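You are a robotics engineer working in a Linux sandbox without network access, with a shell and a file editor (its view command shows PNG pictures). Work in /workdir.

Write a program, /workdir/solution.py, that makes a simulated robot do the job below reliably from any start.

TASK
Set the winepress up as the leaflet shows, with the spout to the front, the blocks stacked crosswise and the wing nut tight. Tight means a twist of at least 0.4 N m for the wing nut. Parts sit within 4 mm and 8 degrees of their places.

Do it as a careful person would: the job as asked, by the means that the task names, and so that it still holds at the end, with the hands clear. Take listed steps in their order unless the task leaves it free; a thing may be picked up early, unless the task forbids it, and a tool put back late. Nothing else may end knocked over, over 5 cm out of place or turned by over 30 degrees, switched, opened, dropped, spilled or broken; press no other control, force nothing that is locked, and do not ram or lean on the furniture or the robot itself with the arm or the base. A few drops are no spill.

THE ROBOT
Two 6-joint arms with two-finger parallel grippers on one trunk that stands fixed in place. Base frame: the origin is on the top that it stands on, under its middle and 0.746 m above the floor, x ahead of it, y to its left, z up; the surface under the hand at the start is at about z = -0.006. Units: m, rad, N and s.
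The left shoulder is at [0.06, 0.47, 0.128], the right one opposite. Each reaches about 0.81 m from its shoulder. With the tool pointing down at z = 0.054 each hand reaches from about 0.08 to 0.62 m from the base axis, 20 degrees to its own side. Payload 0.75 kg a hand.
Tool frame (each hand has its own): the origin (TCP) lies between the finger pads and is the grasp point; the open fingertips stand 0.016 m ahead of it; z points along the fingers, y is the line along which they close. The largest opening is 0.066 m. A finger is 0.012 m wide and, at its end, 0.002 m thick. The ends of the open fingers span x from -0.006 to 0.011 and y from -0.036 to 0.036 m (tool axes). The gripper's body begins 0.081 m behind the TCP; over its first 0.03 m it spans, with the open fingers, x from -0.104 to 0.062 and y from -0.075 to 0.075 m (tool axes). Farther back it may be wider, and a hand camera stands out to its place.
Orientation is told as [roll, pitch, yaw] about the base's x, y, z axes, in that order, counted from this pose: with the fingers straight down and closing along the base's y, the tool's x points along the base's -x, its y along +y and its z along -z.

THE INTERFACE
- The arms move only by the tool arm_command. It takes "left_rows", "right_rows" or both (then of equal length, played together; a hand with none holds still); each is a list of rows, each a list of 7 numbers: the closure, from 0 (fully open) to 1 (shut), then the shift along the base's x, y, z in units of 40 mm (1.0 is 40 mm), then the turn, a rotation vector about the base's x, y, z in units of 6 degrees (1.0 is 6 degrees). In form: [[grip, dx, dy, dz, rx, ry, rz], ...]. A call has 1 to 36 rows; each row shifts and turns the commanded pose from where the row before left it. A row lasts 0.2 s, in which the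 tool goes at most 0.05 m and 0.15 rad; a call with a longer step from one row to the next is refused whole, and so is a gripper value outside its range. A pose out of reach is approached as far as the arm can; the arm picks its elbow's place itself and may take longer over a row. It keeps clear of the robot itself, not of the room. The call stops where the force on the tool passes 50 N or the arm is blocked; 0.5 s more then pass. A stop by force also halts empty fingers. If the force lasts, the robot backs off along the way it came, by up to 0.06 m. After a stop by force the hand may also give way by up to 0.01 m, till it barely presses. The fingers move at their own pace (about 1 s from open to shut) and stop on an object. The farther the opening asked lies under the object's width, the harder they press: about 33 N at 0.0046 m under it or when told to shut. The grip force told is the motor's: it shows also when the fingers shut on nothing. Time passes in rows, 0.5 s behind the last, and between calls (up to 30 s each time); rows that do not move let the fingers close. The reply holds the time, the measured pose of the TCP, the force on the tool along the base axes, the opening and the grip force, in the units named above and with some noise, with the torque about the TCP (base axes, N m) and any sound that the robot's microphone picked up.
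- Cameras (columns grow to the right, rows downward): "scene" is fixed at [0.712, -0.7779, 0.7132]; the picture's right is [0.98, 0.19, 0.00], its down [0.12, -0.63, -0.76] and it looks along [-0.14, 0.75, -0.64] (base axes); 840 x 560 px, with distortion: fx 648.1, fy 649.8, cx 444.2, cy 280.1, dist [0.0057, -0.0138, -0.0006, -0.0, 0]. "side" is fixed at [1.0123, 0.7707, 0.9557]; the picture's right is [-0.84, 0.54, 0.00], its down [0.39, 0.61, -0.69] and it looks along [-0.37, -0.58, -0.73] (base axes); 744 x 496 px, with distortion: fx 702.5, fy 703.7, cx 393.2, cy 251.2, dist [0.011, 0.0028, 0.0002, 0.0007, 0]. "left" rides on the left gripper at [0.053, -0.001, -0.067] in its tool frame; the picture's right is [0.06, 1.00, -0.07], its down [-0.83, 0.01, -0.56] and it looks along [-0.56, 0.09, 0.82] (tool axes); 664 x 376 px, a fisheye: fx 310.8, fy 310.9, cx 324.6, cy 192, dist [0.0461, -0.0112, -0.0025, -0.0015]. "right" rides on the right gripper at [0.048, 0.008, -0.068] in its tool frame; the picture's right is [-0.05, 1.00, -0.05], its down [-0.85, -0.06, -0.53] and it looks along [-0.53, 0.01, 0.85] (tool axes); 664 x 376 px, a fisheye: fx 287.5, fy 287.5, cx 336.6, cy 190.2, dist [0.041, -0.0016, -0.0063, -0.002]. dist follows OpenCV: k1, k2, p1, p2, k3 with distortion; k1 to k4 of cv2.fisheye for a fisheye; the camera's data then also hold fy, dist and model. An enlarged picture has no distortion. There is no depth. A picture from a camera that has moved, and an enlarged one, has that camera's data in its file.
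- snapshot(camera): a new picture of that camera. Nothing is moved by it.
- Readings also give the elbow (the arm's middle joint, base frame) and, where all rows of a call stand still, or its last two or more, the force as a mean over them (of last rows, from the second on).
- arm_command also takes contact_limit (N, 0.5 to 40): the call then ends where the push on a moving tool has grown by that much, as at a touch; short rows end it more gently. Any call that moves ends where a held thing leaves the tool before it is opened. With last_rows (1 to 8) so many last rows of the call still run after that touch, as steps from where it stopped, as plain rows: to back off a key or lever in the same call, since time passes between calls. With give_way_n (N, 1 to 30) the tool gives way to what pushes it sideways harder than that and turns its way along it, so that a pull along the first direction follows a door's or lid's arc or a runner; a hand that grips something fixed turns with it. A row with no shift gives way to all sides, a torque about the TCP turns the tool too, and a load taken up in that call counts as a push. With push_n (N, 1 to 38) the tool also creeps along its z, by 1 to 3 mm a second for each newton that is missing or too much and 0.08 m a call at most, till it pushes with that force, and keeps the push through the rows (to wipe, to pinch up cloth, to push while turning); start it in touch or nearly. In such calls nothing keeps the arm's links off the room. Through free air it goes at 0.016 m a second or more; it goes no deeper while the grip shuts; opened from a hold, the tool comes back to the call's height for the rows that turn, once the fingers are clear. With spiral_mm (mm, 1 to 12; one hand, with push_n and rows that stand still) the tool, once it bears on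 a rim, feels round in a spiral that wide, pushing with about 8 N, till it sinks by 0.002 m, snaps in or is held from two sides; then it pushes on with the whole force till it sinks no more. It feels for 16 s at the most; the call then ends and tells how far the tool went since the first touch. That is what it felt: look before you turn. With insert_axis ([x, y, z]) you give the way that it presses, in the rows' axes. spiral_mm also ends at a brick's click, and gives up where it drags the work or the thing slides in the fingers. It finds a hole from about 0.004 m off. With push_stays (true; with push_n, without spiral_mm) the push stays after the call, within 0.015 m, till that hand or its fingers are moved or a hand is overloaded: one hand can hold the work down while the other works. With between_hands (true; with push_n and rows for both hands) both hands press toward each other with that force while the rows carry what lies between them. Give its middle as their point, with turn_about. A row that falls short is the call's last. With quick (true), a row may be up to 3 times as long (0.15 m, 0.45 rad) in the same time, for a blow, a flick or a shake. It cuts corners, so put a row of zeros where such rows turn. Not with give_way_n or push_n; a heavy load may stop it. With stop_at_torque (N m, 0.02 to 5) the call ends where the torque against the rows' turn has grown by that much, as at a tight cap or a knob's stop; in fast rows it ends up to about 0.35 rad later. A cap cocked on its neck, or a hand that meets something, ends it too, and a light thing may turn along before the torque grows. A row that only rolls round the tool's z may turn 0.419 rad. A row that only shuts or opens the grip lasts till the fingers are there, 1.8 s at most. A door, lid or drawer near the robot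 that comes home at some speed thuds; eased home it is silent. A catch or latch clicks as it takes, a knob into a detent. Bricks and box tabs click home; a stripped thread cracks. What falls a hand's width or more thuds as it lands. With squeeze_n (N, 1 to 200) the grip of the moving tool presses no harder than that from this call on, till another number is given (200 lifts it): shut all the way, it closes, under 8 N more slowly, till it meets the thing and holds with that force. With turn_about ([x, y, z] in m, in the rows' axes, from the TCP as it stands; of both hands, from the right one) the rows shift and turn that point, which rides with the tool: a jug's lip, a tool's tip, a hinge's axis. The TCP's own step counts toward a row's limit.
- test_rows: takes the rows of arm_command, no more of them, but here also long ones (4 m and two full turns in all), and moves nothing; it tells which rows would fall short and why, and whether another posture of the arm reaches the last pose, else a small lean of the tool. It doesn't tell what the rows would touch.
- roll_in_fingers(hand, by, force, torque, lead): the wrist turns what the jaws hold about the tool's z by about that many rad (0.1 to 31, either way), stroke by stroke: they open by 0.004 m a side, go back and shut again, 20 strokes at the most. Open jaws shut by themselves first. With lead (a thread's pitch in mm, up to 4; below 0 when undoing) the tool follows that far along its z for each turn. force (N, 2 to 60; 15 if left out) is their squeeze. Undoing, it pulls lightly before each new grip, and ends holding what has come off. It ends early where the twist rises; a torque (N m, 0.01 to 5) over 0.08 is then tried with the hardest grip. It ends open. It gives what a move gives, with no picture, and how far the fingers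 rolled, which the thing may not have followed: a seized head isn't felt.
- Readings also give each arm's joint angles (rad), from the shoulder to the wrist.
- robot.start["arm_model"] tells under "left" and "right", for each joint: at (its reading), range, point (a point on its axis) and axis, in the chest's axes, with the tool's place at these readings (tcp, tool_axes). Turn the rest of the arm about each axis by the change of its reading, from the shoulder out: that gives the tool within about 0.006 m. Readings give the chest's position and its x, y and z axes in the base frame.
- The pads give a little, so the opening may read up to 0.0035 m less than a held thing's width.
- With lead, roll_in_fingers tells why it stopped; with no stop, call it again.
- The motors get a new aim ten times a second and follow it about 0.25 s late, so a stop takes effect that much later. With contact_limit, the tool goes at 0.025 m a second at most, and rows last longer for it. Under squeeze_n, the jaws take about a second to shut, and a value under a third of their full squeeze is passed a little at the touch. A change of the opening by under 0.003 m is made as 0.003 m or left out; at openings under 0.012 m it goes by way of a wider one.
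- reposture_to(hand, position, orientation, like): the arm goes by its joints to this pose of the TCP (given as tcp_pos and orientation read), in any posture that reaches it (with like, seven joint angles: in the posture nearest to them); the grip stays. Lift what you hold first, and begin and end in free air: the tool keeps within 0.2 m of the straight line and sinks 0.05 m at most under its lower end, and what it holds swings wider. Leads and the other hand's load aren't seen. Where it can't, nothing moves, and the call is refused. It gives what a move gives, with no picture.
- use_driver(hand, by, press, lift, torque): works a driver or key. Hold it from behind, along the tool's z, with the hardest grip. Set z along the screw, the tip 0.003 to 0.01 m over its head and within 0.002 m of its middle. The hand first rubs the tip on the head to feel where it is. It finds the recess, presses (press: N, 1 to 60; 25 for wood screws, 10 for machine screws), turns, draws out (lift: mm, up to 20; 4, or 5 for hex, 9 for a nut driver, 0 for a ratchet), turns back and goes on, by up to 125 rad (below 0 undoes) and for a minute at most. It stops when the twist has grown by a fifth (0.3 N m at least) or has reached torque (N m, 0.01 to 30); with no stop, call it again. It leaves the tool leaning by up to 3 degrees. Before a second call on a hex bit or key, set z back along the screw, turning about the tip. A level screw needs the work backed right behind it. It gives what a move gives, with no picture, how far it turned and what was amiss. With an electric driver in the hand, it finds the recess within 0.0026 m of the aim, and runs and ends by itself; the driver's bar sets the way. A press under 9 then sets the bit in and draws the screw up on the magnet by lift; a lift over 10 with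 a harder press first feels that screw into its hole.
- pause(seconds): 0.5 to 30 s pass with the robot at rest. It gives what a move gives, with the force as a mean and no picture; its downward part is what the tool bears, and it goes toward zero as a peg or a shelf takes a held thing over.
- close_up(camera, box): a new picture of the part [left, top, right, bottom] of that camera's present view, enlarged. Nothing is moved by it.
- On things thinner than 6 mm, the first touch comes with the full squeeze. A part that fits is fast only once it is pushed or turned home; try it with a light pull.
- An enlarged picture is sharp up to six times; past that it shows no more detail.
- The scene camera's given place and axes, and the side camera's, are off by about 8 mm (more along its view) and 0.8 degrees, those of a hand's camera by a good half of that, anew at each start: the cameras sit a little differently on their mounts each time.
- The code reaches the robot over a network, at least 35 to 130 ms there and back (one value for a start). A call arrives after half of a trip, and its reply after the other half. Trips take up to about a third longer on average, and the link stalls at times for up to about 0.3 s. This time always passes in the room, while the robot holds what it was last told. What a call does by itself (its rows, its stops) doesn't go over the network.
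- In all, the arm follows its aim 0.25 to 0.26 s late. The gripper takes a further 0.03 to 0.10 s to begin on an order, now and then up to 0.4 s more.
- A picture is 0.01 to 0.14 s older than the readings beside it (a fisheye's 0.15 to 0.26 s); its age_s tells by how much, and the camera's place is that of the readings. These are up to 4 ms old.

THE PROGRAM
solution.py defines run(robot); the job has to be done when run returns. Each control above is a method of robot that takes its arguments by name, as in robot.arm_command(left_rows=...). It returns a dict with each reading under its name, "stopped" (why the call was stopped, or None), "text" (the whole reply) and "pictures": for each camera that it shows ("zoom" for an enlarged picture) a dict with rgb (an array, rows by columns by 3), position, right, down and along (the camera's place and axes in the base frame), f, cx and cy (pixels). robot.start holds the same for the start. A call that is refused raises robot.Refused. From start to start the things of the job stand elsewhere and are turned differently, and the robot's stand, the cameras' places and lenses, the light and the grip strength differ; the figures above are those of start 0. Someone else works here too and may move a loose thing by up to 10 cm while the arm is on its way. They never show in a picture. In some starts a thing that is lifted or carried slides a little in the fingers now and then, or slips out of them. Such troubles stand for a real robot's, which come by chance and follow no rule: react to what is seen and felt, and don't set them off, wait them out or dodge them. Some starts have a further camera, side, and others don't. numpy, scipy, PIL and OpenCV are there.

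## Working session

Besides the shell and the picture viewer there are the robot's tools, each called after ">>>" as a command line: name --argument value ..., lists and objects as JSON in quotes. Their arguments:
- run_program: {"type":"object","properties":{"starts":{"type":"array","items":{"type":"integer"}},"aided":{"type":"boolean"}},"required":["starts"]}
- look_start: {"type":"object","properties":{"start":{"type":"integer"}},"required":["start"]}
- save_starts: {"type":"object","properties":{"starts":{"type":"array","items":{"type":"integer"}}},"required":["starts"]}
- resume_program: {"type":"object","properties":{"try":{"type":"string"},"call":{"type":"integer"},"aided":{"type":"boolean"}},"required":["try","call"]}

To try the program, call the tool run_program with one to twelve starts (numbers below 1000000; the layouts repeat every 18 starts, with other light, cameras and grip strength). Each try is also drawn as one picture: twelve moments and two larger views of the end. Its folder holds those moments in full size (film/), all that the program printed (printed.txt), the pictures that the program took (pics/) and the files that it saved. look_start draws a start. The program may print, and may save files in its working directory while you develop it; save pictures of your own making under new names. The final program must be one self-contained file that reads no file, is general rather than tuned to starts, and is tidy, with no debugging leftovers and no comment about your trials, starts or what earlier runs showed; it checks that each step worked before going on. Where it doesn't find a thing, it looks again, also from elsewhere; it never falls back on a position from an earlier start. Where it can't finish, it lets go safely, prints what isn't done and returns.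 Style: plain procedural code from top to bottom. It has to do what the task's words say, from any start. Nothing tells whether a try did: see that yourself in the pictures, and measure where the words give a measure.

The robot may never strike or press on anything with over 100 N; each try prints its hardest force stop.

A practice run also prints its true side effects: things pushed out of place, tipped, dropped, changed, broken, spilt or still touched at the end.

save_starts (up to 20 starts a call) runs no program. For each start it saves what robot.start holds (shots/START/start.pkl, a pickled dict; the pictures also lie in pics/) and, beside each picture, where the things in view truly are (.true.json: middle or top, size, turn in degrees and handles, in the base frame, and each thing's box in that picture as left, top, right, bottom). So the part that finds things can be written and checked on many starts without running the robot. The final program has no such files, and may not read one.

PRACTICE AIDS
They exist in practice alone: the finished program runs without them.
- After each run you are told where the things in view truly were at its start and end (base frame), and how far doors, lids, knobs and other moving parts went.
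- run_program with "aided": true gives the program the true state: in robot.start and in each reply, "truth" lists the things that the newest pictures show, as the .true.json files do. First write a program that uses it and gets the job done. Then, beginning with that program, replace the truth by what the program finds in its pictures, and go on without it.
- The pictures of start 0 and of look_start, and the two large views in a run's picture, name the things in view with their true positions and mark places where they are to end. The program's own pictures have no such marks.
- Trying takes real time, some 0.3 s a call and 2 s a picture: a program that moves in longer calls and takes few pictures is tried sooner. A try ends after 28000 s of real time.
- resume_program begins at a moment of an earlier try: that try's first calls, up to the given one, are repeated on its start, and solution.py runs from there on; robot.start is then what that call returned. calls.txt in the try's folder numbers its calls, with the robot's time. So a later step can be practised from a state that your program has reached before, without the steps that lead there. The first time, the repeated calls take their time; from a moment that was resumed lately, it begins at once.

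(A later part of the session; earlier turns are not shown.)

```bash
cd /workdir; cat runs/018_start6/log.txt | cut -c1-230
```

```text
c458 t672 461 0 [ -7.5 -26.5  28.4] sta[456.5, 39.6, 7.1]y104t0 blo[-25.7, 2.8, 144.0]y-170t0 blo[19.7, -1.3, 144.0]y10t0 pla[-0.2, 1.6, 164.5]y-5t0 nut[0.5, 0.4, 195.0]y-138t0
c460 t674 461 3 [-19.6 -14.8  30.7] sta[455.5, 39.6, 8.1]y104t0 blo[-25.7, 2.8, 144.0]y-170t0 blo[19.7, -1.3, 144.0]y10t0 pla[-0.5, 0.6, 163.5]y-5t0 nut[0.5, 0.4, 194.0]y-169t0
c462 t675 461 6 [-35.2  -4.7  30.4] sta[455.5, 39.6, 7.1]y104t0 blo[-25.9, 1.8, 144.0]y-170t0 blo[19.7, -1.3, 144.0]y10t0 pla[-1.0, -1.3, 164.5]y-4t0 nut[0.3, -0.6, 194.0]y163t0
c464 t676 461 9 [-38.7   9.9  24.6] sta[455.5, 39.6, 7.1]y104t0 blo[-25.9, 1.8, 144.0]y-170t0 blo[19.7, -1.3, 144.0]y10t0 pla[-1.0, -1.3, 164.5]y-4t0 nut[0.3, -0.6, 194.0]y148t0
c466 t678 461 12 [-28.3  24.8  24.9] sta[455.5, 39.6, 7.1]y104t0 blo[-25.9, 1.8, 144.0]y-170t0 blo[19.7, -1.3, 144.0]y10t0 pla[-1.0, -1.3, 164.5]y-4t0 nut[0.3, -0.6, 194.0]y125t0
c468 t679 461 15 [-11.7  32.8  22.2] sta[455.5, 39.6, 7.1]y104t0 blo[-25.9, 1.8, 144.0]y-170t0 blo[19.7, -1.3, 144.0]y10t0 pla[-1.0, -1.3, 164.5]y-4t0 nut[0.3, -0.6, 194.0]y93t0
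c470 t680 461 18 [ 7.9 32.3 20.8] sta[455.5, 39.6, 7.1]y104t0 blo[-25.9, 1.8, 144.0]y-170t0 blo[19.4, -2.3, 144.0]y10t0 pla[-1.0, -1.3, 164.5]y-4t0 nut[0.3, -0.6, 194.0]y59t0
c472 t682 461 21 [23.2 23.5 19.2] sta[455.5, 39.6, 7.1]y104t0 blo[-25.9, 1.8, 144.0]y-170t0 blo[19.4, -2.3, 144.0]y10t0 pla[-1.0, -1.3, 164.5]y-4t0 nut[0.3, -0.6, 194.0]y28t0
c474 t683 461 24 [32.5  7.5 19.3] sta[455.5, 39.6, 7.1]y104t0 blo[-25.9, 1.8, 144.0]y-170t0 blo[19.4, -2.3, 144.0]y10t0 pla[-1.0, -1.3, 164.5]y-4t0 nut[0.3, -0.6, 194.0]y-2t0
c476 t684 461 27 [ 32.1 -10.8  19.3] sta[455.5, 39.6, 7.1]y104t0 blo[-25.9, 1.8, 144.0]y-170t0 blo[19.4, -2.3, 144.0]y10t0 pla[-1.0, -1.3, 164.5]y-4t0 nut[0.3, -0.6, 194.0]y-33t0
c478 t685 461 30 [ 25.9 -23.   19.9] sta[455.5, 39.6, 7.1]y104t0 blo[-25.9, 1.8, 144.0]y-170t0 blo[19.4, -2.3, 144.0]y10t0 pla[-1.0, -1.3, 164.5]y-4t0 nut[0.3, -0.6, 193.0]y-64t0
c480 t687 461 33 [ 12.5 -30.4  23. ] sta[455.5, 39.6, 7.1]y104t0 blo[-25.9, 1.8, 144.0]y-170t0 blo[19.4, -2.3, 144.0]y10t0 pla[-1.9, -1.1, 164.5]y-4t0 nut[0.3, -0.6, 193.0]y-99t0
c483 t689 465 0 [ -7.9 -26.   25.9] sta[455.5, 39.6, 7.1]y104t0 blo[-25.9, 1.8, 144.0]y-170t0 blo[19.7, -1.3, 144.0]y10t0 pla[-1.7, -0.1, 164.5]y-4t0 nut[0.3, -0.6, 193.0]y-142t0
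c485 t690 465 3 [-19.2 -14.3  28.4] sta[455.5, 39.6, 7.1]y104t0 blo[-25.7, 2.8, 145.0]y-170t0 blo[19.7, -1.3, 145.0]y10t0 pla[-0.7, -0.4, 164.5]y-4t0 nut[0.3, -0.6, 193.0]y-171t0
c487 t692 465 6 [-37.4  -4.8  28.8] sta[455.5, 39.6, 7.1]y104t0 blo[-31.3, 1.1, 144.0]y-169t0 blo[16.5, -1.6, 144.0]y11t0 pla[-1.0, -1.3, 164.5]y-4t0 nut[0.3, -0.6, 193.0]y164t0
c489 t693 465 9 [-39.6   9.2  23. ] sta[455.5, 39.6, 7.1]y104t0 blo[-31.3, 1.1, 144.0]y-169t0 blo[16.5, -1.6, 144.0]y11t0 pla[-1.0, -1.3, 164.5]y-4t0 nut[0.3, -0.6, 193.0]y150t0
c491 t694 465 12 [-28.7  24.   23.8] sta[455.5, 39.6, 7.1]y104t0 blo[-31.3, 1.1, 144.0]y-169t0 blo[16.5, -1.6, 144.0]y11t0 pla[-1.0, -1.3, 164.5]y-4t0 nut[0.3, -0.6, 193.0]y126t0
c493 t696 465 15 [-13.4  31.7  21.2] sta[455.5, 39.6, 7.1]y104t0 blo[-31.3, 1.1, 144.0]y-169t0 blo[16.5, -1.6, 144.0]y11t0 pla[-1.0, -1.3, 164.5]y-4t0 nut[0.3, -0.6, 192.0]y97t0
c495 t697 465 18 [ 5.8 31.2 19.4] sta[455.5, 39.6, 7.1]y104t0 blo[-31.3, 1.1, 144.0]y-169t0 blo[16.5, -1.6, 144.0]y11t0 pla[-1.0, -1.3, 164.5]y-4t0 nut[0.3, -0.6, 192.0]y61t0
c497 t698 465 21 [23.1 22.4 19.3] sta[455.5, 39.6, 7.1]y104t0 blo[-31.3, 1.1, 144.0]y-169t0 blo[16.5, -1.6, 144.0]y11t0 pla[-1.0, -1.3, 164.5]y-4t0 nut[0.3, -0.6, 192.0]y26t0
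c499 t700 465 24 [31.7  6.4 18.2] sta[455.5, 39.6, 7.1]y104t0 blo[-31.3, 1.1, 144.0]y-169t0 blo[16.5, -1.6, 144.0]y11t0 pla[-1.0, -1.3, 164.5]y-4t0 nut[0.3, -0.6, 192.0]y-5t0
c501 t701 465 27 [ 31.1 -10.8  18.2] sta[455.5, 39.6, 7.1]y104t0 blo[-31.3, 1.1, 144.0]y-169t0 blo[16.5, -1.6, 144.0]y11t0 pla[-1.0, -1.3, 164.5]y-4t0 nut[0.3, -0.6, 192.0]y-33t0
c503 t702 465 30 [ 25.  -23.4  19.1] sta[455.5, 39.6, 7.1]y104t0 blo[-31.3, 1.1, 144.0]y-169t0 blo[16.5, -1.6, 144.0]y11t0 pla[-1.0, -1.3, 164.5]y-4t0 nut[0.3, -0.6, 192.0]y-65t0
c505 t703 465 33 [ 12.  -30.6  21.7] sta[455.5, 39.6, 7.1]y104t0 blo[-31.3, 1.1, 144.0]y-169t0 blo[16.5, -1.6, 144.0]y11t0 pla[-1.0, -1.3, 164.5]y-4t0 nut[0.3, -0.6, 192.0]y-99t0
c508 t710 sta[455.5, 39.6, 7.1]y104t0 blo[-31.0, 2.0, 144.0]y-169t0 blo[16.5, -1.6, 144.0]y11t0 pla[-0.7, -0.4, 164.5]y-4t0 nut[0.3, -0.6, 190.0]y29t0
```

```bash
cd /workdir
python3 - <<'E'
exec(open('dev/ed.py').read())
sub("FINGERTIP = np.array([0.0034, 0, 0.016])","FINGERTIP = np.array([0.003, 0, 0.011])\nPITCH = 0.00175 / (2 * np.pi)\nWING_LEAD = 17 * DEG")
redef('cranking','''
def cranking(turn_of_tool, angles, height=0.0):
    """Tool poses that put the shut fingertips on the circle of the nut's wings, at these azimuths."""
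    return frame(place("nut")[:3, 3] + swept((0.035 * scale(), 0.026 * scale() + height), np.array(angles))) @ turn_of_tool @ frame(-FINGERTIP)
''')
redef('ready_to_crank','''
def crank_choices(hand, angles):
    """The cost, the hand and the turn of its tool for each way of leading the fingertips through these azimuths."""
    tree, choices = obstacles("nut"), []
    for tilt in (25, 33, 41, 48, 55, 60):
        turn_of_tool = pointing(bearing(hand, place("nut")[:3, 3]), tilt * DEG)
        joints = joints_for(hand, cranking(turn_of_tool, angles))
        if np.isfinite(strain(joints, 0.5)).all():
            choices.append(((strain(joints, 0.5) + 3 * crowding(hand, joints, 0, tree)).max() + tilt / 40, hand, turn_of_tool))
    return choices


def ready_to_crank(hand, turn_of_tool, angles):
    """Brings the shut fingertips over the first of these azimuths."""
    stand_by(other(hand), cranking(turn_of_tool, angles))
    open_to(hand, FULL_OPENING)
    travel(hand, backed_off(cranking(turn_of_tool, angles)[0]))
    find_again("nut", hand)
    open_to(hand, 0)


def crank(hand, turn_of_tool, start, end):
    """Leads the fingertips round from one azimuth to another, and a little way back."""
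    angles = np.linspace(start, end, int(abs(end - start) / (9 * DEG)) + 2)[1:]
    drive(hand, joints_for(hand, cranking(turn_of_tool, [*angles, *(end + np.sign(start - end) * np.arange(5, 30, 5) * DEG)])))


def step_over(hand, turn_of_tool, angle):
    """Lifts the fingertips over the wings and sets them down at this azimuth."""
    above = cranking(turn_of_tool, [angle], 0.028)[0]
    corners = joints_for(hand, np.array([lifted(hand, tool(hand), above[2, 3] - tool(hand)[2, 3]), above]))
    drive(hand, route(hand, [read_joints(hand), *corners], 0.012))
    settle(hand, cranking(turn_of_tool, [angle])[0], 0.004, 0.003)
''')
redef('points_nut','''
def points_nut():
    """Pushes the lying nut round until a wing points at the nearer shoulder. Tells whether there was a need and a way."""
    hand = min(HANDS, key=lambda hand: norm(place("nut")[:3, 3] - SHOULDER[hand]))
    near = bearing(hand, place("nut")[:3, 3]) + np.pi
    off = wrapped(heading(place("nut")) - near, np.pi)
    ways = []
    for turning in (off, off - np.sign(off) * np.pi):
        angles = near + np.sign(turning) * np.linspace(abs(turning) + 42 * DEG, WING_LEAD, 8)
        ways += [(cost + abs(turning), turn_of_tool, angles, turning) for cost, _, turn_of_tool in crank_choices(hand, angles) if cost < 6]
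    if abs(off) < 25 * DEG or not ways:
        return False
    _, turn_of_tool, angles, turning = min(ways, key=lambda way: way[0])
    ready_to_crank(hand, turn_of_tool, angles)
    step_over(hand, turn_of_tool, angles[0])
    crank(hand, turn_of_tool, angles[0], angles[-1])
    glide(hand, backed_off(tool(hand)))
    state["belief"]["nut"] = place("nut") @ about(Z, -turning)
    loosen(["nut"], [0.005, 0.005, 0, 0, 0, 0.2])
    find_again("nut", hand)
    return True
''')
redef('follow_nut','''
def follow_nut(turned, *cameras):
    """Finds the nut's wings after it was turned clockwise by about so much. Gives how far it did turn."""
    before = heading(place("nut"))
    state["belief"]["nut"] = nudged(place("nut"), -turned * np.array([0, 0, PITCH, 0, 0, 1]))
    for spread in (1, 3):
        loosen(["nut"], spread * np.array([0.0002, 0.0002, 0.0001, 0.004, 0.004, 0.25]))
        loosen(stack(), spread * np.array([0.0007, 0.0007, 0, 0.002, 0.002, 0.01]))
        if max(look(camera, middle_of("nut"), 0.09).get("nut", 0) for camera in cameras) >= GOOD_MATCH:
            return turned + wrapped(before - turned - heading(place("nut")), np.pi)
    raise Trouble("the nut does not show on the spindle")
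''')
redef('screw_down','''
def screw_down():
    """Spins the nut down to the plate. The fingertips only push its wings outward, since pulling would hook them."""
    far = {hand: bearing(hand, place("nut")[:3, 3]) for hand in HANDS}
    arc = np.linspace(250, 15, 8) * DEG
    choices = [choice for hand in HANDS for choice in crank_choices(hand, far[hand] + arc)]
    if not choices:
        raise Trouble("the nut is out of reach")
    _, hand, turn_of_tool = min(choices, key=lambda choice: choice[0])
    ready_to_crank(hand, turn_of_tool, far[hand] + arc)
    tip = -np.inf
    for _ in range(50):
        wing = far[hand] + 20 * DEG + (heading(place("nut")) - far[hand] - 20 * DEG) % np.pi
        if wing > tip:
            tip = wing + WING_LEAD + 28 * DEG
            step_over(hand, turn_of_tool, tip)
        stroke = min(max((nut_gap() - 0.0004) / PITCH, 30 * DEG), wing - far[hand] + 5 * DEG)
        crank(hand, turn_of_tool, tip, wing + WING_LEAD - stroke)
        tip = wing + WING_LEAD - stroke + 25 * DEG
        if follow_nut(stroke, other(hand), "scene") < 10 * DEG:
            break
    glide(hand, backed_off(tool(hand)))
    sees("nut", hand, other(hand), "scene")
''')
E
cat >> dev/hooks.py <<'E'
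def stack_truth():
    if not TRUTH[0] or not any(t['name']=='winepress stand' for t in TRUTH[0]): return ''
    T=true_poses(TRUTH[0],S0[0])[0]; S=inverse(T['stand'][0])
    return ' '.join(f"{k[:2]}({(S@p)[0,3]*1e3:.0f},{(S@p)[1,3]*1e3:.0f} y{heading(S@p)/DEG:.0f})" for k,(p,t) in sorted(T.items(),key=lambda a:(round((S@a[1][0])[2,3],2),(S@a[1][0])[:2,3].sum())) if k not in('stand','board') and norm((S@p)[:2,3])<.06)
E
sed -i "s/tyaw('wing nut'),tyaw('winepress stand')))/tyaw('wing nut'),tyaw('winepress stand'),stack_truth()))/" dev/hooks.py
sed -i 's/| cut -c1-200/| cut -c1-${W:-200}/' lg
python3 dev/resume.py 017_start6 step_screw_down
```

```text
resume at call 448
```

>>> resume_program --try "017_start6" --call 448 --aided true

```text
start 6: the program ran to its end; ended at 847 s after 101 calls; force stops 0; side effects: none; picture: runs/019_start6/film.png
truly, at the start (base frame, m): winepress stand middle [0.452, 0.033, 0.114], turned 104.0 degrees; juice pan middle [0.437, -0.166, 0.022], turned 8.0 degrees; pulp basket middle [0.435, 0.273, 0.045], turned -140.0 degrees; half moon board middle [0.438, -0.371, 0.018], turned -17.0 degrees; half moon board middle [0.593, -0.322, 0.023], turned 42.0 degrees; press block middle [0.592, 0.207, 0.018], turned 12.0 degrees; press block middle [0.548, 0.25, 0.018], turned 8.0 degrees; press block middle [0.573, 0.326, 0.018], turned 30.0 degrees; press block middle [0.573, 0.382, 0.018], turned 7.0 degrees; pressure plate middle [0.466, 0.421, 0.019], turned 150.0 degrees; wing nut middle [0.587, -0.068, 0.025], turned -174.0 degrees; winepress leaflet middle [0.193, 0.149, 0.129], turned 92.0 degrees; winepress work board middle [0.492, 0.053, 0.002], turned 90.0 degrees
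truly, at the end (base frame, m): winepress stand middle [0.438, 0.035, 0.114], turned 104.0 degrees; juice pan middle [0.469, 0.041, 0.056], turned 102.0 degrees; pulp basket middle [0.456, 0.038, 0.083], turned 100.0 degrees; half moon board middle [0.46, 0.013, 0.117], turned -80.0 degrees; half moon board middle [0.453, 0.062, 0.117], turned 100.0 degrees; press block middle [0.46, 0.014, 0.162], turned -170.0 degrees; press block middle [0.434, 0.033, 0.142], turned -80.0 degrees; press block middle [0.477, 0.041, 0.142], turned -81.0 degrees; press block middle [0.453, 0.059, 0.161], turned 10.0 degrees; pressure plate middle [0.455, 0.039, 0.183], turned -5.0 degrees; wing nut middle [0.456, 0.04, 0.211], turned 6.0 degrees; winepress work board middle [0.492, 0.053, 0.002], turned 90.0 degrees; winepress leaflet middle [0.193, 0.149, 0.129], turned 92.0 degrees
FAILED Trouble('the nut does not show on the spindle')
```

```bash
cd /workdir; W=300 ./lg 019_start6 0 9999 'turned|twist|STEP|FAIL|Error|shut|SOUND' | sed -E 's/pa\(.*mo\([^)]*\) //' | cut -c1-230
```

```text
c448 STEP pan
c448 STEP basket
c448 STEP m
c448 STEP lower
c448 STEP upper
c448 STEP plate
c448 STEP nut
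c448 STEP screw_down
c454 shut left 0.0
c459 nut turned 105 of 111 gap 8.24 yaw 134 standtilt 0.09 [(0.22, 134.0, 0)] [(0.114, 104.0, 0)] bl(-4,-20 y175) bl(-1,23 y176) bl(-26,3 y86) bl(20,-1 y-94) pl(-0,2 y-109) nu(0,0 y30)
c464 nut turned 178 of 186 gap 7.36 yaw -44 standtilt 0.15 [(0.219, -44.0, 0)] [(0.114, 104.0, 0)] bl(-4,-20 y175) bl(-1,23 y176) bl(-26,3 y86) bl(20,-1 y-94) pl(-0,2 y-109) nu(0,0 y-148)
c469 nut turned 181 of 188 gap 6.47 yaw 134 standtilt 0.17 [(0.218, 135.0, 0)] [(0.114, 104.0, 0)] bl(-4,-20 y175) bl(-1,23 y176) bl(-26,3 y86) bl(20,-1 y-94) pl(-0,2 y-109) nu(0,0 y31)
c474 nut turned 180 of 187 gap 5.61 yaw -46 standtilt 0.18 [(0.217, -46.0, 0)] [(0.114, 104.0, 0)] bl(-4,-20 y175) bl(-1,23 y176) bl(-26,3 y86) bl(20,-1 y-94) pl(-0,2 y-109) nu(0,0 y-150)
c479 nut turned 179 of 186 gap 4.77 yaw 135 standtilt 0.19 [(0.217, 135.0, 0)] [(0.114, 104.0, 0)] bl(-4,-20 y175) bl(-1,23 y176) bl(-26,3 y86) bl(20,-1 y-94) pl(-0,2 y-109) nu(0,0 y31)
c484 nut turned 180 of 187 gap 3.93 yaw -45 standtilt 0.20 [(0.216, -45.0, 0)] [(0.114, 104.0, 0)] bl(-4,-20 y175) bl(-1,23 y176) bl(-26,3 y86) bl(20,-1 y-94) pl(-0,2 y-109) nu(0,0 y-149)
c489 nut turned 180 of 187 gap 3.10 yaw 135 standtilt 0.21 [(0.215, 135.0, 0)] [(0.114, 104.0, 0)] bl(-4,-20 y175) bl(-1,23 y176) bl(-26,3 y86) bl(20,-1 y-94) pl(-1,2 y-109) nu(0,0 y31)
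c494 nut turned 180 of 187 gap 2.26 yaw -45 standtilt 0.21 [(0.214, -44.0, 0)] [(0.114, 104.0, 0)] bl(-4,-20 y175) bl(-1,23 y176) bl(-26,3 y86) bl(20,-1 y-94) pl(-1,2 y-109) nu(0,0 y-148)
c499 nut turned 181 of 188 gap 1.41 yaw 135 standtilt 0.25 [(0.213, 135.0, 0)] [(0.114, 104.0, 0)] bl(-4,-20 y175) bl(-1,23 y176) bl(-26,3 y86) bl(20,-1 y-94) pl(-0,2 y-109) nu(0,0 y31)
c504 nut turned 180 of 187 gap 0.56 yaw -46 standtilt 0.26 [(0.212, -45.0, 0)] [(0.114, 104.0, 0)] bl(-4,-20 y175) bl(-1,23 y176) bl(-26,3 y86) bl(20,-1 y-94) pl(-0,1 y-109) nu(0,0 y-149)
c509 nut turned 25 of 32 gap 0.45 yaw -71 standtilt 0.26 [(0.212, -71.0, 0)] [(0.114, 104.0, 0)] bl(-4,-20 y175) bl(-1,23 y176) bl(-26,3 y86) bl(20,-1 y-94) pl(-0,1 y-109) nu(0,0 y-175)
c512 nut turned 25 of 30 gap 0.37 yaw -96 standtilt 0.26 [(0.212, -96.0, 0)] [(0.114, 104.0, 0)] bl(-4,-20 y175) bl(-1,23 y176) bl(-26,3 y86) bl(20,-1 y-94) pl(-0,1 y-109) nu(0,0 y160)
c515 nut turned 28 of 30 gap 0.26 yaw -124 standtilt 0.28 [(0.212, -124.0, 0)] [(0.114, 104.0, 0)] bl(-4,-20 y175) bl(-1,23 y176) bl(-26,3 y86) bl(20,-1 y-94) pl(-0,1 y-109) nu(0,0 y132)
c518 nut turned 27 of 30 gap 0.16 yaw -151 standtilt 0.28 [(0.212, -151.0, 0)] [(0.114, 104.0, 0)] bl(-4,-20 y175) bl(-1,23 y176) bl(-26,3 y86) bl(20,-1 y-94) pl(-0,1 y-109) nu(0,0 y105)
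c521 nut turned 26 of 30 gap 0.05 yaw -177 standtilt 0.28 [(0.212, -177.0, 0)] [(0.114, 104.0, 0)] bl(-4,-20 y175) bl(-1,23 y176) bl(-26,3 y86) bl(20,-1 y-94) pl(-0,1 y-109) nu(0,0 y79)
c524 nut turned 25 of 30 gap -0.10 yaw 158 standtilt 0.28 [(0.212, 158.0, 0)] [(0.114, 104.0, 0)] bl(-4,-20 y175) bl(-1,23 y176) bl(-26,3 y86) bl(20,-1 y-94) pl(-0,1 y-109) nu(0,0 y54)
c527 nut turned 23 of 30 gap -0.21 yaw 135 standtilt 0.27 [(0.212, 135.0, 0)] [(0.114, 104.0, 0)] bl(-4,-20 y175) bl(-1,23 y176) bl(-26,3 y86) bl(20,-1 y-94) pl(-0,1 y-109) nu(0,0 y31)
c532 nut turned 22 of 30 gap -0.32 yaw 113 standtilt 0.26 [(0.212, 113.0, 0)] [(0.114, 104.0, 0)] bl(-4,-20 y175) bl(-1,23 y176) bl(-26,3 y86) bl(20,-1 y-94) pl(-0,1 y-109) nu(0,0 y9)
c535 nut turned 24 of 30 gap -0.42 yaw 88 standtilt 0.27 [(0.211, 88.0, 0)] [(0.114, 104.0, 0)] bl(-4,-20 y175) bl(-1,23 y176) bl(-26,3 y86) bl(20,-1 y-94) pl(-0,1 y-109) nu(0,0 y-16)
c538 nut turned 28 of 30 gap -0.55 yaw 61 standtilt 0.27 [(0.211, 61.0, 0)] [(0.114, 104.0, 0)] bl(-4,-20 y175) bl(-1,23 y176) bl(-26,3 y86) bl(20,-1 y-94) pl(-0,1 y-109) nu(0,0 y-43)
c541 nut turned 29 of 30 gap -0.68 yaw 32 standtilt 0.25 [(0.211, 32.0, 0)] [(0.114, 104.0, 0)] bl(-4,-20 y175) bl(-1,23 y176) bl(-26,3 y86) bl(20,-1 y-94) pl(-0,2 y-109) nu(0,0 y-72)
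c544 nut turned 19 of 30 gap -0.78 yaw 13 standtilt 0.26 [(0.211, 13.0, 0)] [(0.114, 104.0, 0)] bl(-4,-20 y175) bl(-1,23 y176) bl(-26,3 y86) bl(20,-1 y-94) pl(-0,2 y-109) nu(0,0 y-91)
c549 FAILED Traceback (most recent call last):
```

```bash
cd /workdir && ./lg 019_start6 540 9999 | head -12; python3 dev/show.py cols=3 w=520 019_start6 543 546 548 544 547 549
```

```text
c540 look right pan:78 basket:78 m1:48 m2:46 b1:67 b2:79 b3:58 b4:58 plate:66 nut:52 | stand true [-0.0 0.0 0.] y-0 t0 err [0.0 -0.0 0.] y0 t0
c541 look scene stand:43 pan:84 basket:68 m1:50 m2:48 b1:62 b2:69 b3:75 b4:78 plate:67 nut:59 | stand true [-0.0 0.0 0.] y-0 t0 err [0.0 0.0 -0.] y0 t0
c541 nut turned 29 of 30 gap -0.68 yaw 32 standtilt 0.25 [(0.211, 32.0, 0)] [(0.114, 104.0, 0)] pa(-1,0 y-2) ba(-1,1 y-4) mo(-2,-0 y-4) mo(-2,1 y176) bl(-4,-20 y175) bl(-1,23 y176) bl(-26,3 y86) bl(20
c543 look right stand:23 pan:78 basket:78 m1:49 m2:52 b1:68 b2:77 b3:58 b4:60 plate:67 nut:62 | stand true [-0.0 0.0 0.] y-0 t0 err [0.0 -0.0 0.] y0 t0
c544 look scene pan:84 basket:67 m1:51 m2:53 b1:58 b2:65 b3:74 b4:75 plate:63 nut:51 | stand true [-0.0 0.0 0.] y-0 t0 err [-0.0 -0.0 0.] y0 t0
c544 nut turned 19 of 30 gap -0.78 yaw 13 standtilt 0.26 [(0.211, 13.0, 0)] [(0.114, 104.0, 0)] pa(-1,0 y-2) ba(-1,1 y-4) mo(-2,-0 y-4) mo(-2,1 y176) bl(-4,-20 y175) bl(-1,23 y176) bl(-26,3 y86) bl(20
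c546 look right stand:22 pan:77 basket:75 m1:49 m2:55 b1:66 b2:77 b3:58 b4:58 plate:68 nut:27 | stand true [-0.0 0.0 0.] y-0 t0 err [0.0 -0.0 0.] y0 t0
c547 look scene pan:84 basket:67 m1:50 m2:61 b1:57 b2:68 b3:73 b4:77 plate:62 nut:24 | stand true [-0.0 0.0 0.] y-0 t0 err [0.0 0.0 -0.] y0 t0
c548 look right stand:21 pan:77 basket:77 m1:52 m2:54 b1:66 b2:77 b3:59 b4:58 plate:69 nut:28 | stand true [-0.0 0.0 0.] y-0 t0 err [0.0 0.0 0.] y0 t0
c549 look scene pan:84 basket:68 m1:50 m2:59 b1:59 b2:66 b3:73 b4:77 plate:62 nut:24 | stand true [-0.0 0.0 0.] y-0 t0 err [0.0 0.0 0.] y0 t0
c549 FAILED Traceback (most recent call last):
 File "solution.py", line 1606, in run
019_start6 543 right stand:0.23 pan:0.78 basket:0.78 moon1:0.49 moon2:0.52 block1:0.68 block2:0.77 block3:0.58 block4:0.60 plate:0.67 nut:0.62 finger-left:0.74 finger+left:0.60
019_start6 546 right stand:0.22 pan:0.77 basket:0.75 moon1:0.49 moon2:0.55 block1:0.66 block2:0.77 block3:0.58 block4:0.58 plate:0.68 nut:0.27 finger-left:0.58 finger+left:0.54
019_start6 548 right stand:0.21 pan:0.77 basket:0.77 moon1:0.52 moon2:0.54 block1:0.66 block2:0.77 block3:0.59 block4:0.58 plate:0.69 nut:0.28 finger-left:0.57 finger+left:0.55
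019_start6 544 scene pan:0.84 basket:0.67 moon1:0.51 moon2:0.53 block1:0.58 block2:0.65 block3:0.74 block4:0.75 plate:0.63 nut:0.51 finger-left:0.40 finger+left:0.50
019_start6 547 scene pan:0.84 basket:0.67 moon1:0.50 moon2:0.61 block1:0.57 block2:0.68 block3:0.73 block4:0.77 plate:0.62 nut:0.24 finger-left:0.70 finger+left:0.47
019_start6 549 scene pan:0.84 basket:0.68 moon1:0.50 moon2:0.59 block1:0.59 block2:0.66 block3:0.73 block4:0.77 plate:0.62 nut:0.24 finger-left:0.68 finger+left:0.49
```

View /workdir/tmp/a.png

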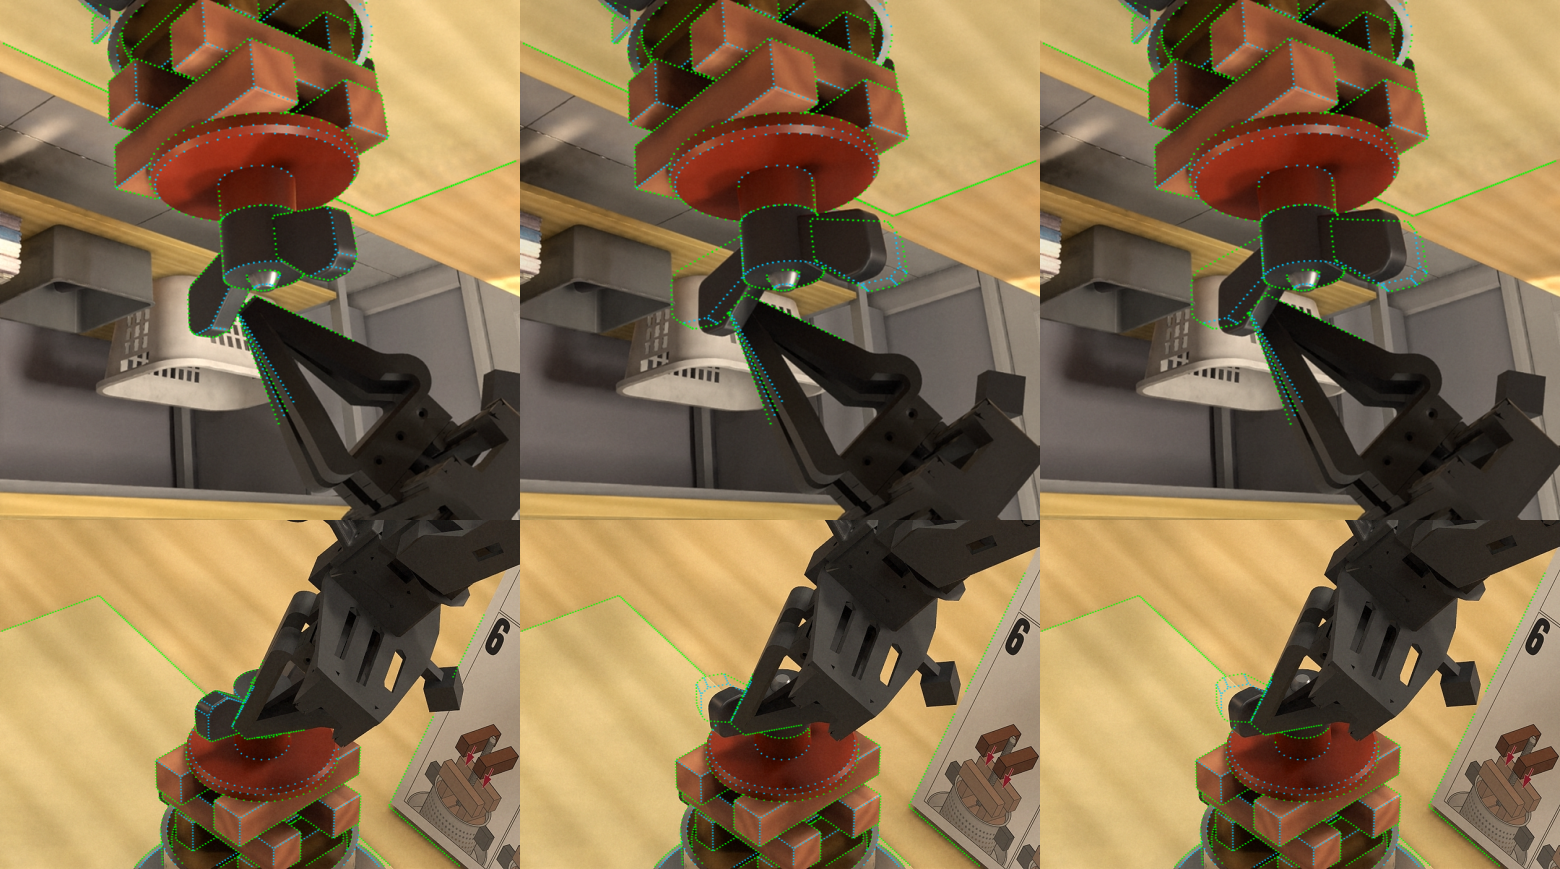

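```bash
cd /workdir
python3 - <<'E'
exec(open('dev/ed.py').read())
sub("PITCH = 0.00175","PITCH = 0.0017")
sub('''def covariance_root(view, names):''','''def agreement(view, name, pose, spread):
    """How much of a thing's visible edges would lie within about so many metres of the picture's, if it had this pose."""
    believed, state["belief"][name] = state["belief"][name], pose
    points, along, weights, _ = visible_edges(view, [name])
    state["belief"][name] = believed
    if len(points) == 0:
        return 0.0
    return nearest_edges(view, *edge_pixels(view, points, along), spread * view["f"] / norm(points))[1] @ weights / (weights.sum() + 4)


def covariance_root(view, names):''')
redef('follow_nut','''
def follow_nut(turned, *cameras):
    """Finds the nut's wings after it was turned clockwise by so much at the most. Gives how far it did turn."""
    before, turns = place("nut"), np.arange(max(turned - 150 * DEG, -6 * DEG), turned + 24 * DEG, 6 * DEG)
    poses = nudged(before, -turns[:, None] * [0, 0, PITCH, 0, 0, 1])
    for view in filter(None, (picture(camera, middle_of("nut"), 0.09) for camera in 2 * cameras)):
        best = np.argmax([agreement(view, "nut", pose, 0.002) for pose in poses])
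        state["belief"]["nut"] = poses[best]
        loosen(["nut"], [0.0002, 0.0002, 0.0001, 0.004, 0.004, 0.1])
        loosen(stack(), [0.0007, 0.0007, 0, 0.002, 0.002, 0.01])
        if learn(view).get("nut", 0) >= GOOD_MATCH:
            return turns[best] + wrapped(heading(poses[best]) - heading(place("nut")))
    raise Trouble("the nut does not show on the spindle")
''')
E
cat > tmp/x2.py <<'E'
def tighten():
    for rep in range(2):
        pivot = frame(place("nut")[:3, 3])
        motions = pivot @ about(Z, -4 * DEG * np.arange(11)) @ inverse(pivot)
        hand, grip, run = easiest_grip("nut", motions)
        log('GRIP',hand,run,apply(grip,PAD)*1e3,'tilt %.0f'%(np.arccos(-grip[2,2])/DEG))
        stand_by(other(hand), motions[:run] @ place("nut") @ grip)
        grasp("nut", hand, grip)
        path, before = joints_for(hand, motions[:run] @ tool(hand)), heading(place("stand"))
        t0=tool(hand); p0=place('nut')[:3,3]
        picture('scene',middle_of('plate'),.12); log(' held',tyaw('wing nut'),tyaw('winepress stand'),stack_truth())
        for last, joints in zip(path, path[1:]):
            drive(hand, np.linspace(last, joints, 3)[1:])
            twist_on(hand, (joints - last) / (4 * DEG))
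            picture('scene',middle_of('plate'),.12)
            log(' tool turned %.1f'%(difference(tool(hand),t0)[5]/DEG),(apply(tool(hand)@inverse(t0),p0)-p0)*1e3,'lag',np.round((state['aim'][hand]-read_joints(hand))*STIFFNESS,2).tolist(),tyaw('wing nut'),tyaw('winepress stand'),stack_truth())
            if wrapped(before-tyaw('winepress stand')[0][1]*DEG)>8*DEG: break
        release(hand, "nut")
        loosen(stack(), [0.002, 0.002, 0, 0, 0, 0.1]); look(other(hand)); look('scene',middle_of('plate'),.12)
        follow_nut(30*DEG, other(hand), "scene")
E
python3 dev/resume.py 017_start6 step_screw_down tmp/x2.py
```

```text
resume at call 448
```

>>> resume_program --try "017_start6" --call 448 --aided true

```text
start 6: the program ran to its end; ended at 911 s after 145 calls; force stops 0; side effects: none; picture: runs/020_start6/film.png
truly, at the start (base frame, m): winepress stand middle [0.452, 0.033, 0.114], turned 104.0 degrees; juice pan middle [0.437, -0.166, 0.022], turned 8.0 degrees; pulp basket middle [0.435, 0.273, 0.045], turned -140.0 degrees; half moon board middle [0.438, -0.371, 0.018], turned -17.0 degrees; half moon board middle [0.593, -0.322, 0.023], turned 42.0 degrees; press block middle [0.592, 0.207, 0.018], turned 12.0 degrees; press block middle [0.548, 0.25, 0.018], turned 8.0 degrees; press block middle [0.573, 0.326, 0.018], turned 30.0 degrees; press block middle [0.573, 0.382, 0.018], turned 7.0 degrees; pressure plate middle [0.466, 0.421, 0.019], turned 150.0 degrees; wing nut middle [0.587, -0.068, 0.025], turned -174.0 degrees; winepress leaflet middle [0.193, 0.149, 0.129], turned 92.0 degrees; winepress work board middle [0.492, 0.053, 0.002], turned 90.0 degrees
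truly, at the end (base frame, m): winepress stand middle [0.44, 0.043, 0.114], turned 88.0 degrees; juice pan middle [0.471, 0.04, 0.055], turned 86.0 degrees; pulp basket middle [0.458, 0.04, 0.083], turned 85.0 degrees; half moon board middle [0.455, 0.016, 0.117], turned -95.0 degrees; half moon board middle [0.461, 0.064, 0.117], turned 84.0 degrees; press block middle [0.456, 0.017, 0.161], turned 175.0 degrees; press block middle [0.435, 0.042, 0.142], turned -96.0 degrees; press block middle [0.479, 0.038, 0.142], turned -96.0 degrees; press block middle [0.461, 0.063, 0.161], turned -4.0 degrees; pressure plate middle [0.458, 0.043, 0.183], turned -18.0 degrees; wing nut middle [0.459, 0.042, 0.211], turned -49.0 degrees; winepress work board middle [0.492, 0.053, 0.002], turned 90.0 degrees; winepress leaflet middle [0.193, 0.149, 0.129], turned 92.0 degrees
```

```bash
cd /workdir; W=400 ./lg 020_start6 510 9999 'turned|twist|STEP|FAIL|Error|shut|SOUND|GRIP|held' | sed -E 's/pa\(.*mo\([^)]*\) //' | cut -c1-260
```

```text
c510 nut turned 23 of 30 gap -0.06 yaw 112 standtilt 0.14 [(0.212, 112.0, 0)] [(0.114, 104.0, 0)] bl(-4,-20 y175) bl(-1,23 y176) bl(-26,3 y86) bl(20,-1 y-94) pl(-0,1 y-109) nu(0,0 y8)
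c512 nut turned 25 of 30 gap -0.14 yaw 87 standtilt 0.14 [(0.211, 88.0, 0)] [(0.114, 104.0, 0)] bl(-4,-20 y175) bl(-1,23 y176) bl(-26,3 y86) bl(20,-1 y-94) pl(-0,1 y-109) nu(0,0 y-16)
c514 nut turned 28 of 30 gap -0.27 yaw 59 standtilt 0.13 [(0.211, 59.0, 0)] [(0.114, 104.0, 0)] bl(-4,-20 y175) bl(-1,23 y176) bl(-26,3 y86) bl(20,-1 y-94) pl(-0,1 y-109) nu(0,0 y-45)
c516 nut turned 26 of 30 gap -0.37 yaw 34 standtilt 0.10 [(0.211, 33.0, 0)] [(0.114, 104.0, 0)] bl(-4,-20 y175) bl(-1,23 y176) bl(-26,3 y86) bl(20,-1 y-94) pl(-0,2 y-109) nu(0,0 y-71)
c518 nut turned 19 of 30 gap -0.43 yaw 15 standtilt 0.10 [(0.211, 14.0, 0)] [(0.114, 104.0, 0)] bl(-4,-20 y175) bl(-1,23 y176) bl(-26,3 y86) bl(20,-1 y-94) pl(-0,2 y-109) nu(0,0 y-90)
c520 nut turned 9 of 30 gap -0.42 yaw 6 standtilt 0.10 [(0.211, 6.0, 0)] [(0.114, 104.0, 0)] bl(-4,-20 y175) bl(-1,23 y176) bl(-26,3 y86) bl(20,-1 y-94) pl(-0,2 y-109) nu(0,0 y-98)
c524 GRIP left 11 [0.0 0.0 13.] tilt 45
c532 shut left 0.0281
c533 held [(0.211, 6.0, 0)] [(0.114, 104.0, 0)] bl(-4,-20 y175) bl(-1,23 y176) bl(-26,3 y86) bl(20,-1 y-94) pl(-0,2 y-109) nu(0,0 y-98)
c534 twist 0.05 [0.25, -4.81, 0.84, -0.28, -0.54, -0.05] [0.21, -0.4, 0.63, -0.41, -0.93, 0.96] [0.43, -0.12, 0.44] 0.0277
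c535 tool turned -3.7 [0.7 -0.3 0.3] lag [0.34, -4.32, 3.52, -0.03, -0.88, 0.17] [(0.211, 5.0, 0)] [(0.114, 104.0, 0)] bl(-4,-20 y175) bl(-1,23 y176) bl(-26,3 y86) bl(20,-1 y-94) pl(-0,2 y-109) nu(0,0 y-99)
c536 twist 0.61 [-0.05, -5.06, 1.01, -0.05, -1.17, -0.07] [0.23, -0.36, 0.56, -0.51, -0.89, 1.08] [0.87, 0.37, 0.7] 0.0277
c537 tool turned -8.2 [0.4 -0.2 0.5] lag [-0.01, -3.31, -0.26, 0.01, 1.02, 0.14] [(0.211, 1.0, 0)] [(0.115, 104.0, 0)] bl(-4,-20 y175) bl(-1,23 y176) bl(-26,3 y86) bl(20,-1 y-94) pl(-0,2 y-109) nu(0,0 y-103)
c538 twist 0.23 [0.21, -4.28, 1.84, 0.12, -0.35, 0.16] [0.25, -0.32, 0.49, -0.64, -0.84, 1.22] [0.14, 0.19, 0.31] 0.0277
c539 tool turned -11.7 [0.3 -0.2 0.4] lag [0.41, -4.06, 3.26, 0.04, -1.0, 0.25] [(0.211, -3.0, 0)] [(0.115, 104.0, 0)] bl(-4,-20 y175) bl(-1,23 y176) bl(-26,3 y86) bl(20,-0 y-94) pl(-0,2 y-109) nu(0,0 y-107)
c540 twist 0.76 [0.21, -3.6, 2.17, -0.04, -0.96, 0.18] [0.27, -0.27, 0.42, -0.78, -0.78, 1.38] [0.6, 0.22, 0.78] 0.0277
c541 tool turned -15.8 [0.4 0.2 2.2] lag [0.27, -3.38, 2.29, -0.07, -0.53, 0.2] [(0.211, -6.0, 0)] [(0.115, 104.0, 0)] bl(-3,-20 y175) bl(-0,23 y176) bl(-25,3 y87) bl(21,-1 y-92) pl(1,1 y-107) nu(0,0 y-110)
c542 twist 0.80 [0.51, -3.7, 2.27, -0.1, -0.86, 0.18] [0.29, -0.23, 0.35, -0.94, -0.7, 1.55] [0.57, 0.14, 0.75] 0.0277
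c543 tool turned -19.6 [0.1 0.3 2.2] lag [0.56, -3.27, 1.97, -0.45, -0.7, 0.46] [(0.211, -10.0, 0)] [(0.115, 104.0, 0)] bl(-4,-21 y175) bl(-1,23 y176) bl(-26,2 y87) bl(20,-1 y-92) pl(0,0 y-107) nu(-0,1 y-114)
c544 twist 0.74 [0.49, -3.26, 2.56, -0.33, -0.55, 0.15] [0.3, -0.19, 0.28, -1.12, -0.6, 1.74] [0.44, -0.23, 0.78] 0.0277
c545 tool turned -24.0 [0.2 -0.3 1.8] lag [0.25, -3.79, 4.44, 0.47, -1.5, -0.13] [(0.211, -14.0, 0)] [(0.114, 103.0, 0)] bl(-3,-21 y176) bl(-0,23 y176) bl(-25,1 y88) bl(21,-1 y-91) pl(1,0 y-106) nu(1,-1 y-117)
c546 twist 0.78 [0.5, -3.06, 2.28, -0.07, -1.17, 0.24] [0.32, -0.14, 0.21, -1.3, -0.49, 1.92] [0.86, 0.39, 0.87] 0.0277
c547 tool turned -27.7 [-0.6 0.7 2.2] lag [0.51, -2.82, 0.83, -0.33, -0.48, 0.43] [(0.211, -18.0, 0)] [(0.115, 103.0, 0)] bl(-3,-20 y176) bl(-1,23 y176) bl(-24,2 y88) bl(21,-1 y-91) pl(1,0 y-106) nu(1,0 y-121)
c548 twist 0.67 [0.89, -2.34, 2.31, -0.32, -0.09, 0.22] [0.33, -0.1, 0.15, -1.45, -0.35, 2.08] [0.18, -0.43, 0.8] 0.0277
c549 tool turned -31.8 [-1.2 0.2 1.8] lag [0.82, -3.14, 2.29, -0.29, -1.37, 0.38] [(0.211, -22.0, 0)] [(0.114, 103.0, 0)] bl(-3,-20 y175) bl(-1,23 y175) bl(-25,2 y87) bl(21,-1 y-92) pl(1,0 y-107) nu(-0,1 y-125)
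c550 twist 0.79 [0.82, -1.92, 1.91, -0.29, -0.85, 0.23] [0.33, -0.05, 0.08, -1.57, -0.19, 2.2] [0.83, 0.12, 0.91] 0.0277
c551 tool turned -35.7 [-1.3 0.3 1.7] lag [0.84, -2.96, 1.44, -0.51, -0.9, 0.61] [(0.211, -26.0, 0)] [(0.114, 103.0, 0)] bl(-3,-20 y175) bl(-1,23 y175) bl(-25,2 y87) bl(21,-1 y-92) pl(1,0 y-107) nu(-0,1 y-129)
c552 twist 0.97 [0.75, 3.22, 1.44, -0.16, -0.22, 0.44] [0.33, -0.01, 0.01, -1.62, -0.03, 2.25] [0.36, -0.12, 1.02] 0.0277
c553 tool turned -39.7 [-1.0 0.2 1.4] lag [0.35, 2.56, 0.81, 0.21, -0.34, 0.33] [(0.211, -30.0, 0)] [(0.114, 103.0, 0)] bl(-3,-20 y175) bl(-1,23 y175) bl(-25,2 y87) bl(21,-1 y-92) pl(1,0 y-107) nu(-0,1 y-133)
c559 nut turned 35 of 30 gap -0.74 yaw -31 standtilt 0.35 [(0.211, -30.0, 0)] [(0.114, 103.0, 0)] bl(-3,-20 y175) bl(-1,23 y175) bl(-25,2 y87) bl(21,-1 y-92) pl(1,0 y-107) nu(-0,1 y-133)
c559 GRIP left 11 [0.0 0.0 13.] tilt 37
c566 shut left 0.0293
c567 held [(0.211, -30.0, 0)] [(0.114, 103.0, 0)] bl(-3,-20 y175) bl(-1,23 y175) bl(-25,2 y87) bl(21,-1 y-92) pl(1,0 y-107) nu(-0,1 y-133)
c568 twist 0.44 [0.47, -4.26, 1.3, -0.21, -0.67, 0.22] [0.25, -0.16, 0.24, -0.82, -0.39, 1.47] [0.55, 0.12, 0.62] 0.0293
c569 tool turned -3.3 [0.5 -0.4 -0.3] lag [0.54, -4.01, 1.64, -0.38, -0.03, 0.71] [(0.211, -30.0, 0)] [(0.114, 103.0, 0)] bl(-3,-20 y175) bl(-1,23 y175) bl(-25,2 y87) bl(21,-1 y-92) pl(1,0 y-107) nu(-0,1 y-133)
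c570 twist 0.07 [0.69, -3.74, 1.4, -0.04, -0.32, 0.15] [0.26, -0.12, 0.18, -0.89, -0.29, 1.54] [0.24, 0.12, 0.29] 0.0289
c571 tool turned -7.7 [-0.4 0.5 -0.2] lag [0.63, -3.7, 0.97, -0.38, -0.38, 0.34] [(0.211, -30.0, 0)] [(0.114, 103.0, 0)] bl(-3,-20 y175) bl(-1,23 y175) bl(-25,2 y87) bl(21,-1 y-92) pl(1,0 y-107) nu(-0,1 y-133)
c572 twist 0.09 [0.48, -3.82, 1.38, -0.24, -0.51, 0.04] [0.26, -0.08, 0.12, -0.93, -0.2, 1.59] [0.52, 0.09, 0.32] 0.0285
c573 tool turned -12.0 [-0.5 0.8 -0.1] lag [-0.02, -4.0, 2.93, 0.47, -1.42, -0.16] [(0.211, -30.0, 0)] [(0.114, 103.0, 0)] bl(-3,-20 y175) bl(-1,23 y175) bl(-25,2 y87) bl(21,-1 y-92) pl(1,0 y-107) nu(-0,1 y-133)
c574 twist -0.06 [0.54, -3.32, 0.81, -0.15, -0.03, 0.05] [0.27, -0.04, 0.06, -0.96, -0.09, 1.62] [0.11, -0.11, 0.19] 0.0281
c575 tool turned -15.9 [-0.5 0.8 -0.1] lag [0.78, -3.76, 1.56, -0.65, -0.69, 0.19] [(0.211, -30.0, 0)] [(0.114, 103.0, 0)] bl(-3,-20 y175) bl(-1,23 y175) bl(-25,2 y87) bl(21,-1 y-92) pl(1,0 y-107) nu(-0,1 y-133)
c576 twist 0.14 [0.3, -4.05, -0.88, -0.48, 0.33, -0.02] [0.27, 0.0, -0.01, -0.97, 0.02, 1.63] [0.07, -0.6, 0.37] 0.0274
c577 tool turned -20.2 [-0.3 0.9 -0.3] lag [0.21, -3.39, -0.09, 0.04, 0.14, -0.2] [(0.211, -30.0, 0)] [(0.114, 103.0, 0)] bl(-3,-20 y175) bl(-1,23 y175) bl(-25,2 y87) bl(21,-1 y-92) pl(1,0 y-107) nu(-0,1 y-133)
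c578 twist 1.11 [0.5, 5.33, 0.29, -1.0, 0.57, 0.21] [0.26, 0.04, -0.07, -0.96, 0.12, 1.62] [0.32, -1.14, 1.14] 0.0274
c579 tool turned -23.1 [-0.1 0.8 -0.3] lag [0.54, 2.49, -4.64, -0.51, 1.84, 0.72] [(0.211, -33.0, 0)] [(0.115, 102.0, 0)] bl(-2,-20 y176) bl(-0,23 y176) bl(-24,2 y87) bl(21,-1 y-92) pl(1,0 y-106) nu(1,0 y-135)
c580 twist 0.93 [-0.06, 2.48, -1.72, -0.8, 0.19, 0.35] [0.26, 0.08, -0.13, -0.92, 0.22, 1.58] [0.52, -0.68, 1.1] 0.0274
c581 tool turned -27.2 [1.4 4.3 -0.2] lag [-0.37, 1.93, -0.65, -1.05, -1.11, 0.58] [(0.211, -36.0, 0)] [(0.115, 99.0, 0)] bl(-3,-21 y176) bl(-1,23 y176) bl(-25,2 y87) bl(20,-1 y-92) pl(0,1 y-107) nu(-0,-0 y-135)
c582 twist 0.45 [-0.17, 3.38, -2.14, -0.41, 0.81, 0.06] [0.25, 0.12, -0.19, -0.87, 0.32, 1.52] [-0.21, -0.82, 0.52] 0.0274
c583 tool turned -32.1 [4.2 6.5 -0.2] lag [-2.35, 2.06, -1.87, 0.08, -0.43, -0.72] [(0.211, -41.0, 0)] [(0.114, 96.0, 0)] bl(-3,-21 y175) bl(-1,23 y175) bl(-25,3 y87) bl(21,-1 y-92) pl(1,1 y-107) nu(0,-0 y-137)
c584 twist 0.87 [-1.75, 1.84, -3.14, -1.07, 0.67, 0.22] [0.25, 0.16, -0.25, -0.8, 0.41, 1.45] [0.5, -1.08, 1.18] 0.0274
c585 tool turned -34.6 [6.8 7.3 -0.3] lag [-2.37, 2.1, -2.42, -0.94, 0.9, 0.46] [(0.211, -44.0, 0)] [(0.114, 93.0, 0)] bl(-3,-21 y176) bl(-1,23 y176) bl(-25,1 y87) bl(21,-1 y-92) pl(0,0 y-106) nu(0,0 y-137)
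c586 twist 0.45 [-0.74, 0.74, -2.86, -0.95, 0.37, 0.13] [0.24, 0.2, -0.31, -0.73, 0.49, 1.37] [0.62, -0.76, 0.88] 0.0274
c587 tool turned -39.7 [3.6 3.4 0.1] lag [-1.22, 2.27, -3.66, 0.09, 1.89, -0.38] [(0.211, -49.0, 0)] [(0.115, 88.0, 0)] bl(-3,-21 y176) bl(-0,23 y176) bl(-24,1 y87) bl(21,-1 y-92) pl(2,0 y-106) nu(1,0 y-137)
c593 nut turned 5 of 30 gap -0.73 yaw -50 standtilt 0.51 [(0.211, -49.0, 0)] [(0.114, 88.0, 0)] bl(-4,-20 y176) bl(-1,24 y176) bl(-25,2 y87) bl(21,-1 y-92) pl(1,1 y-106) nu(-0,0 y-137)
```

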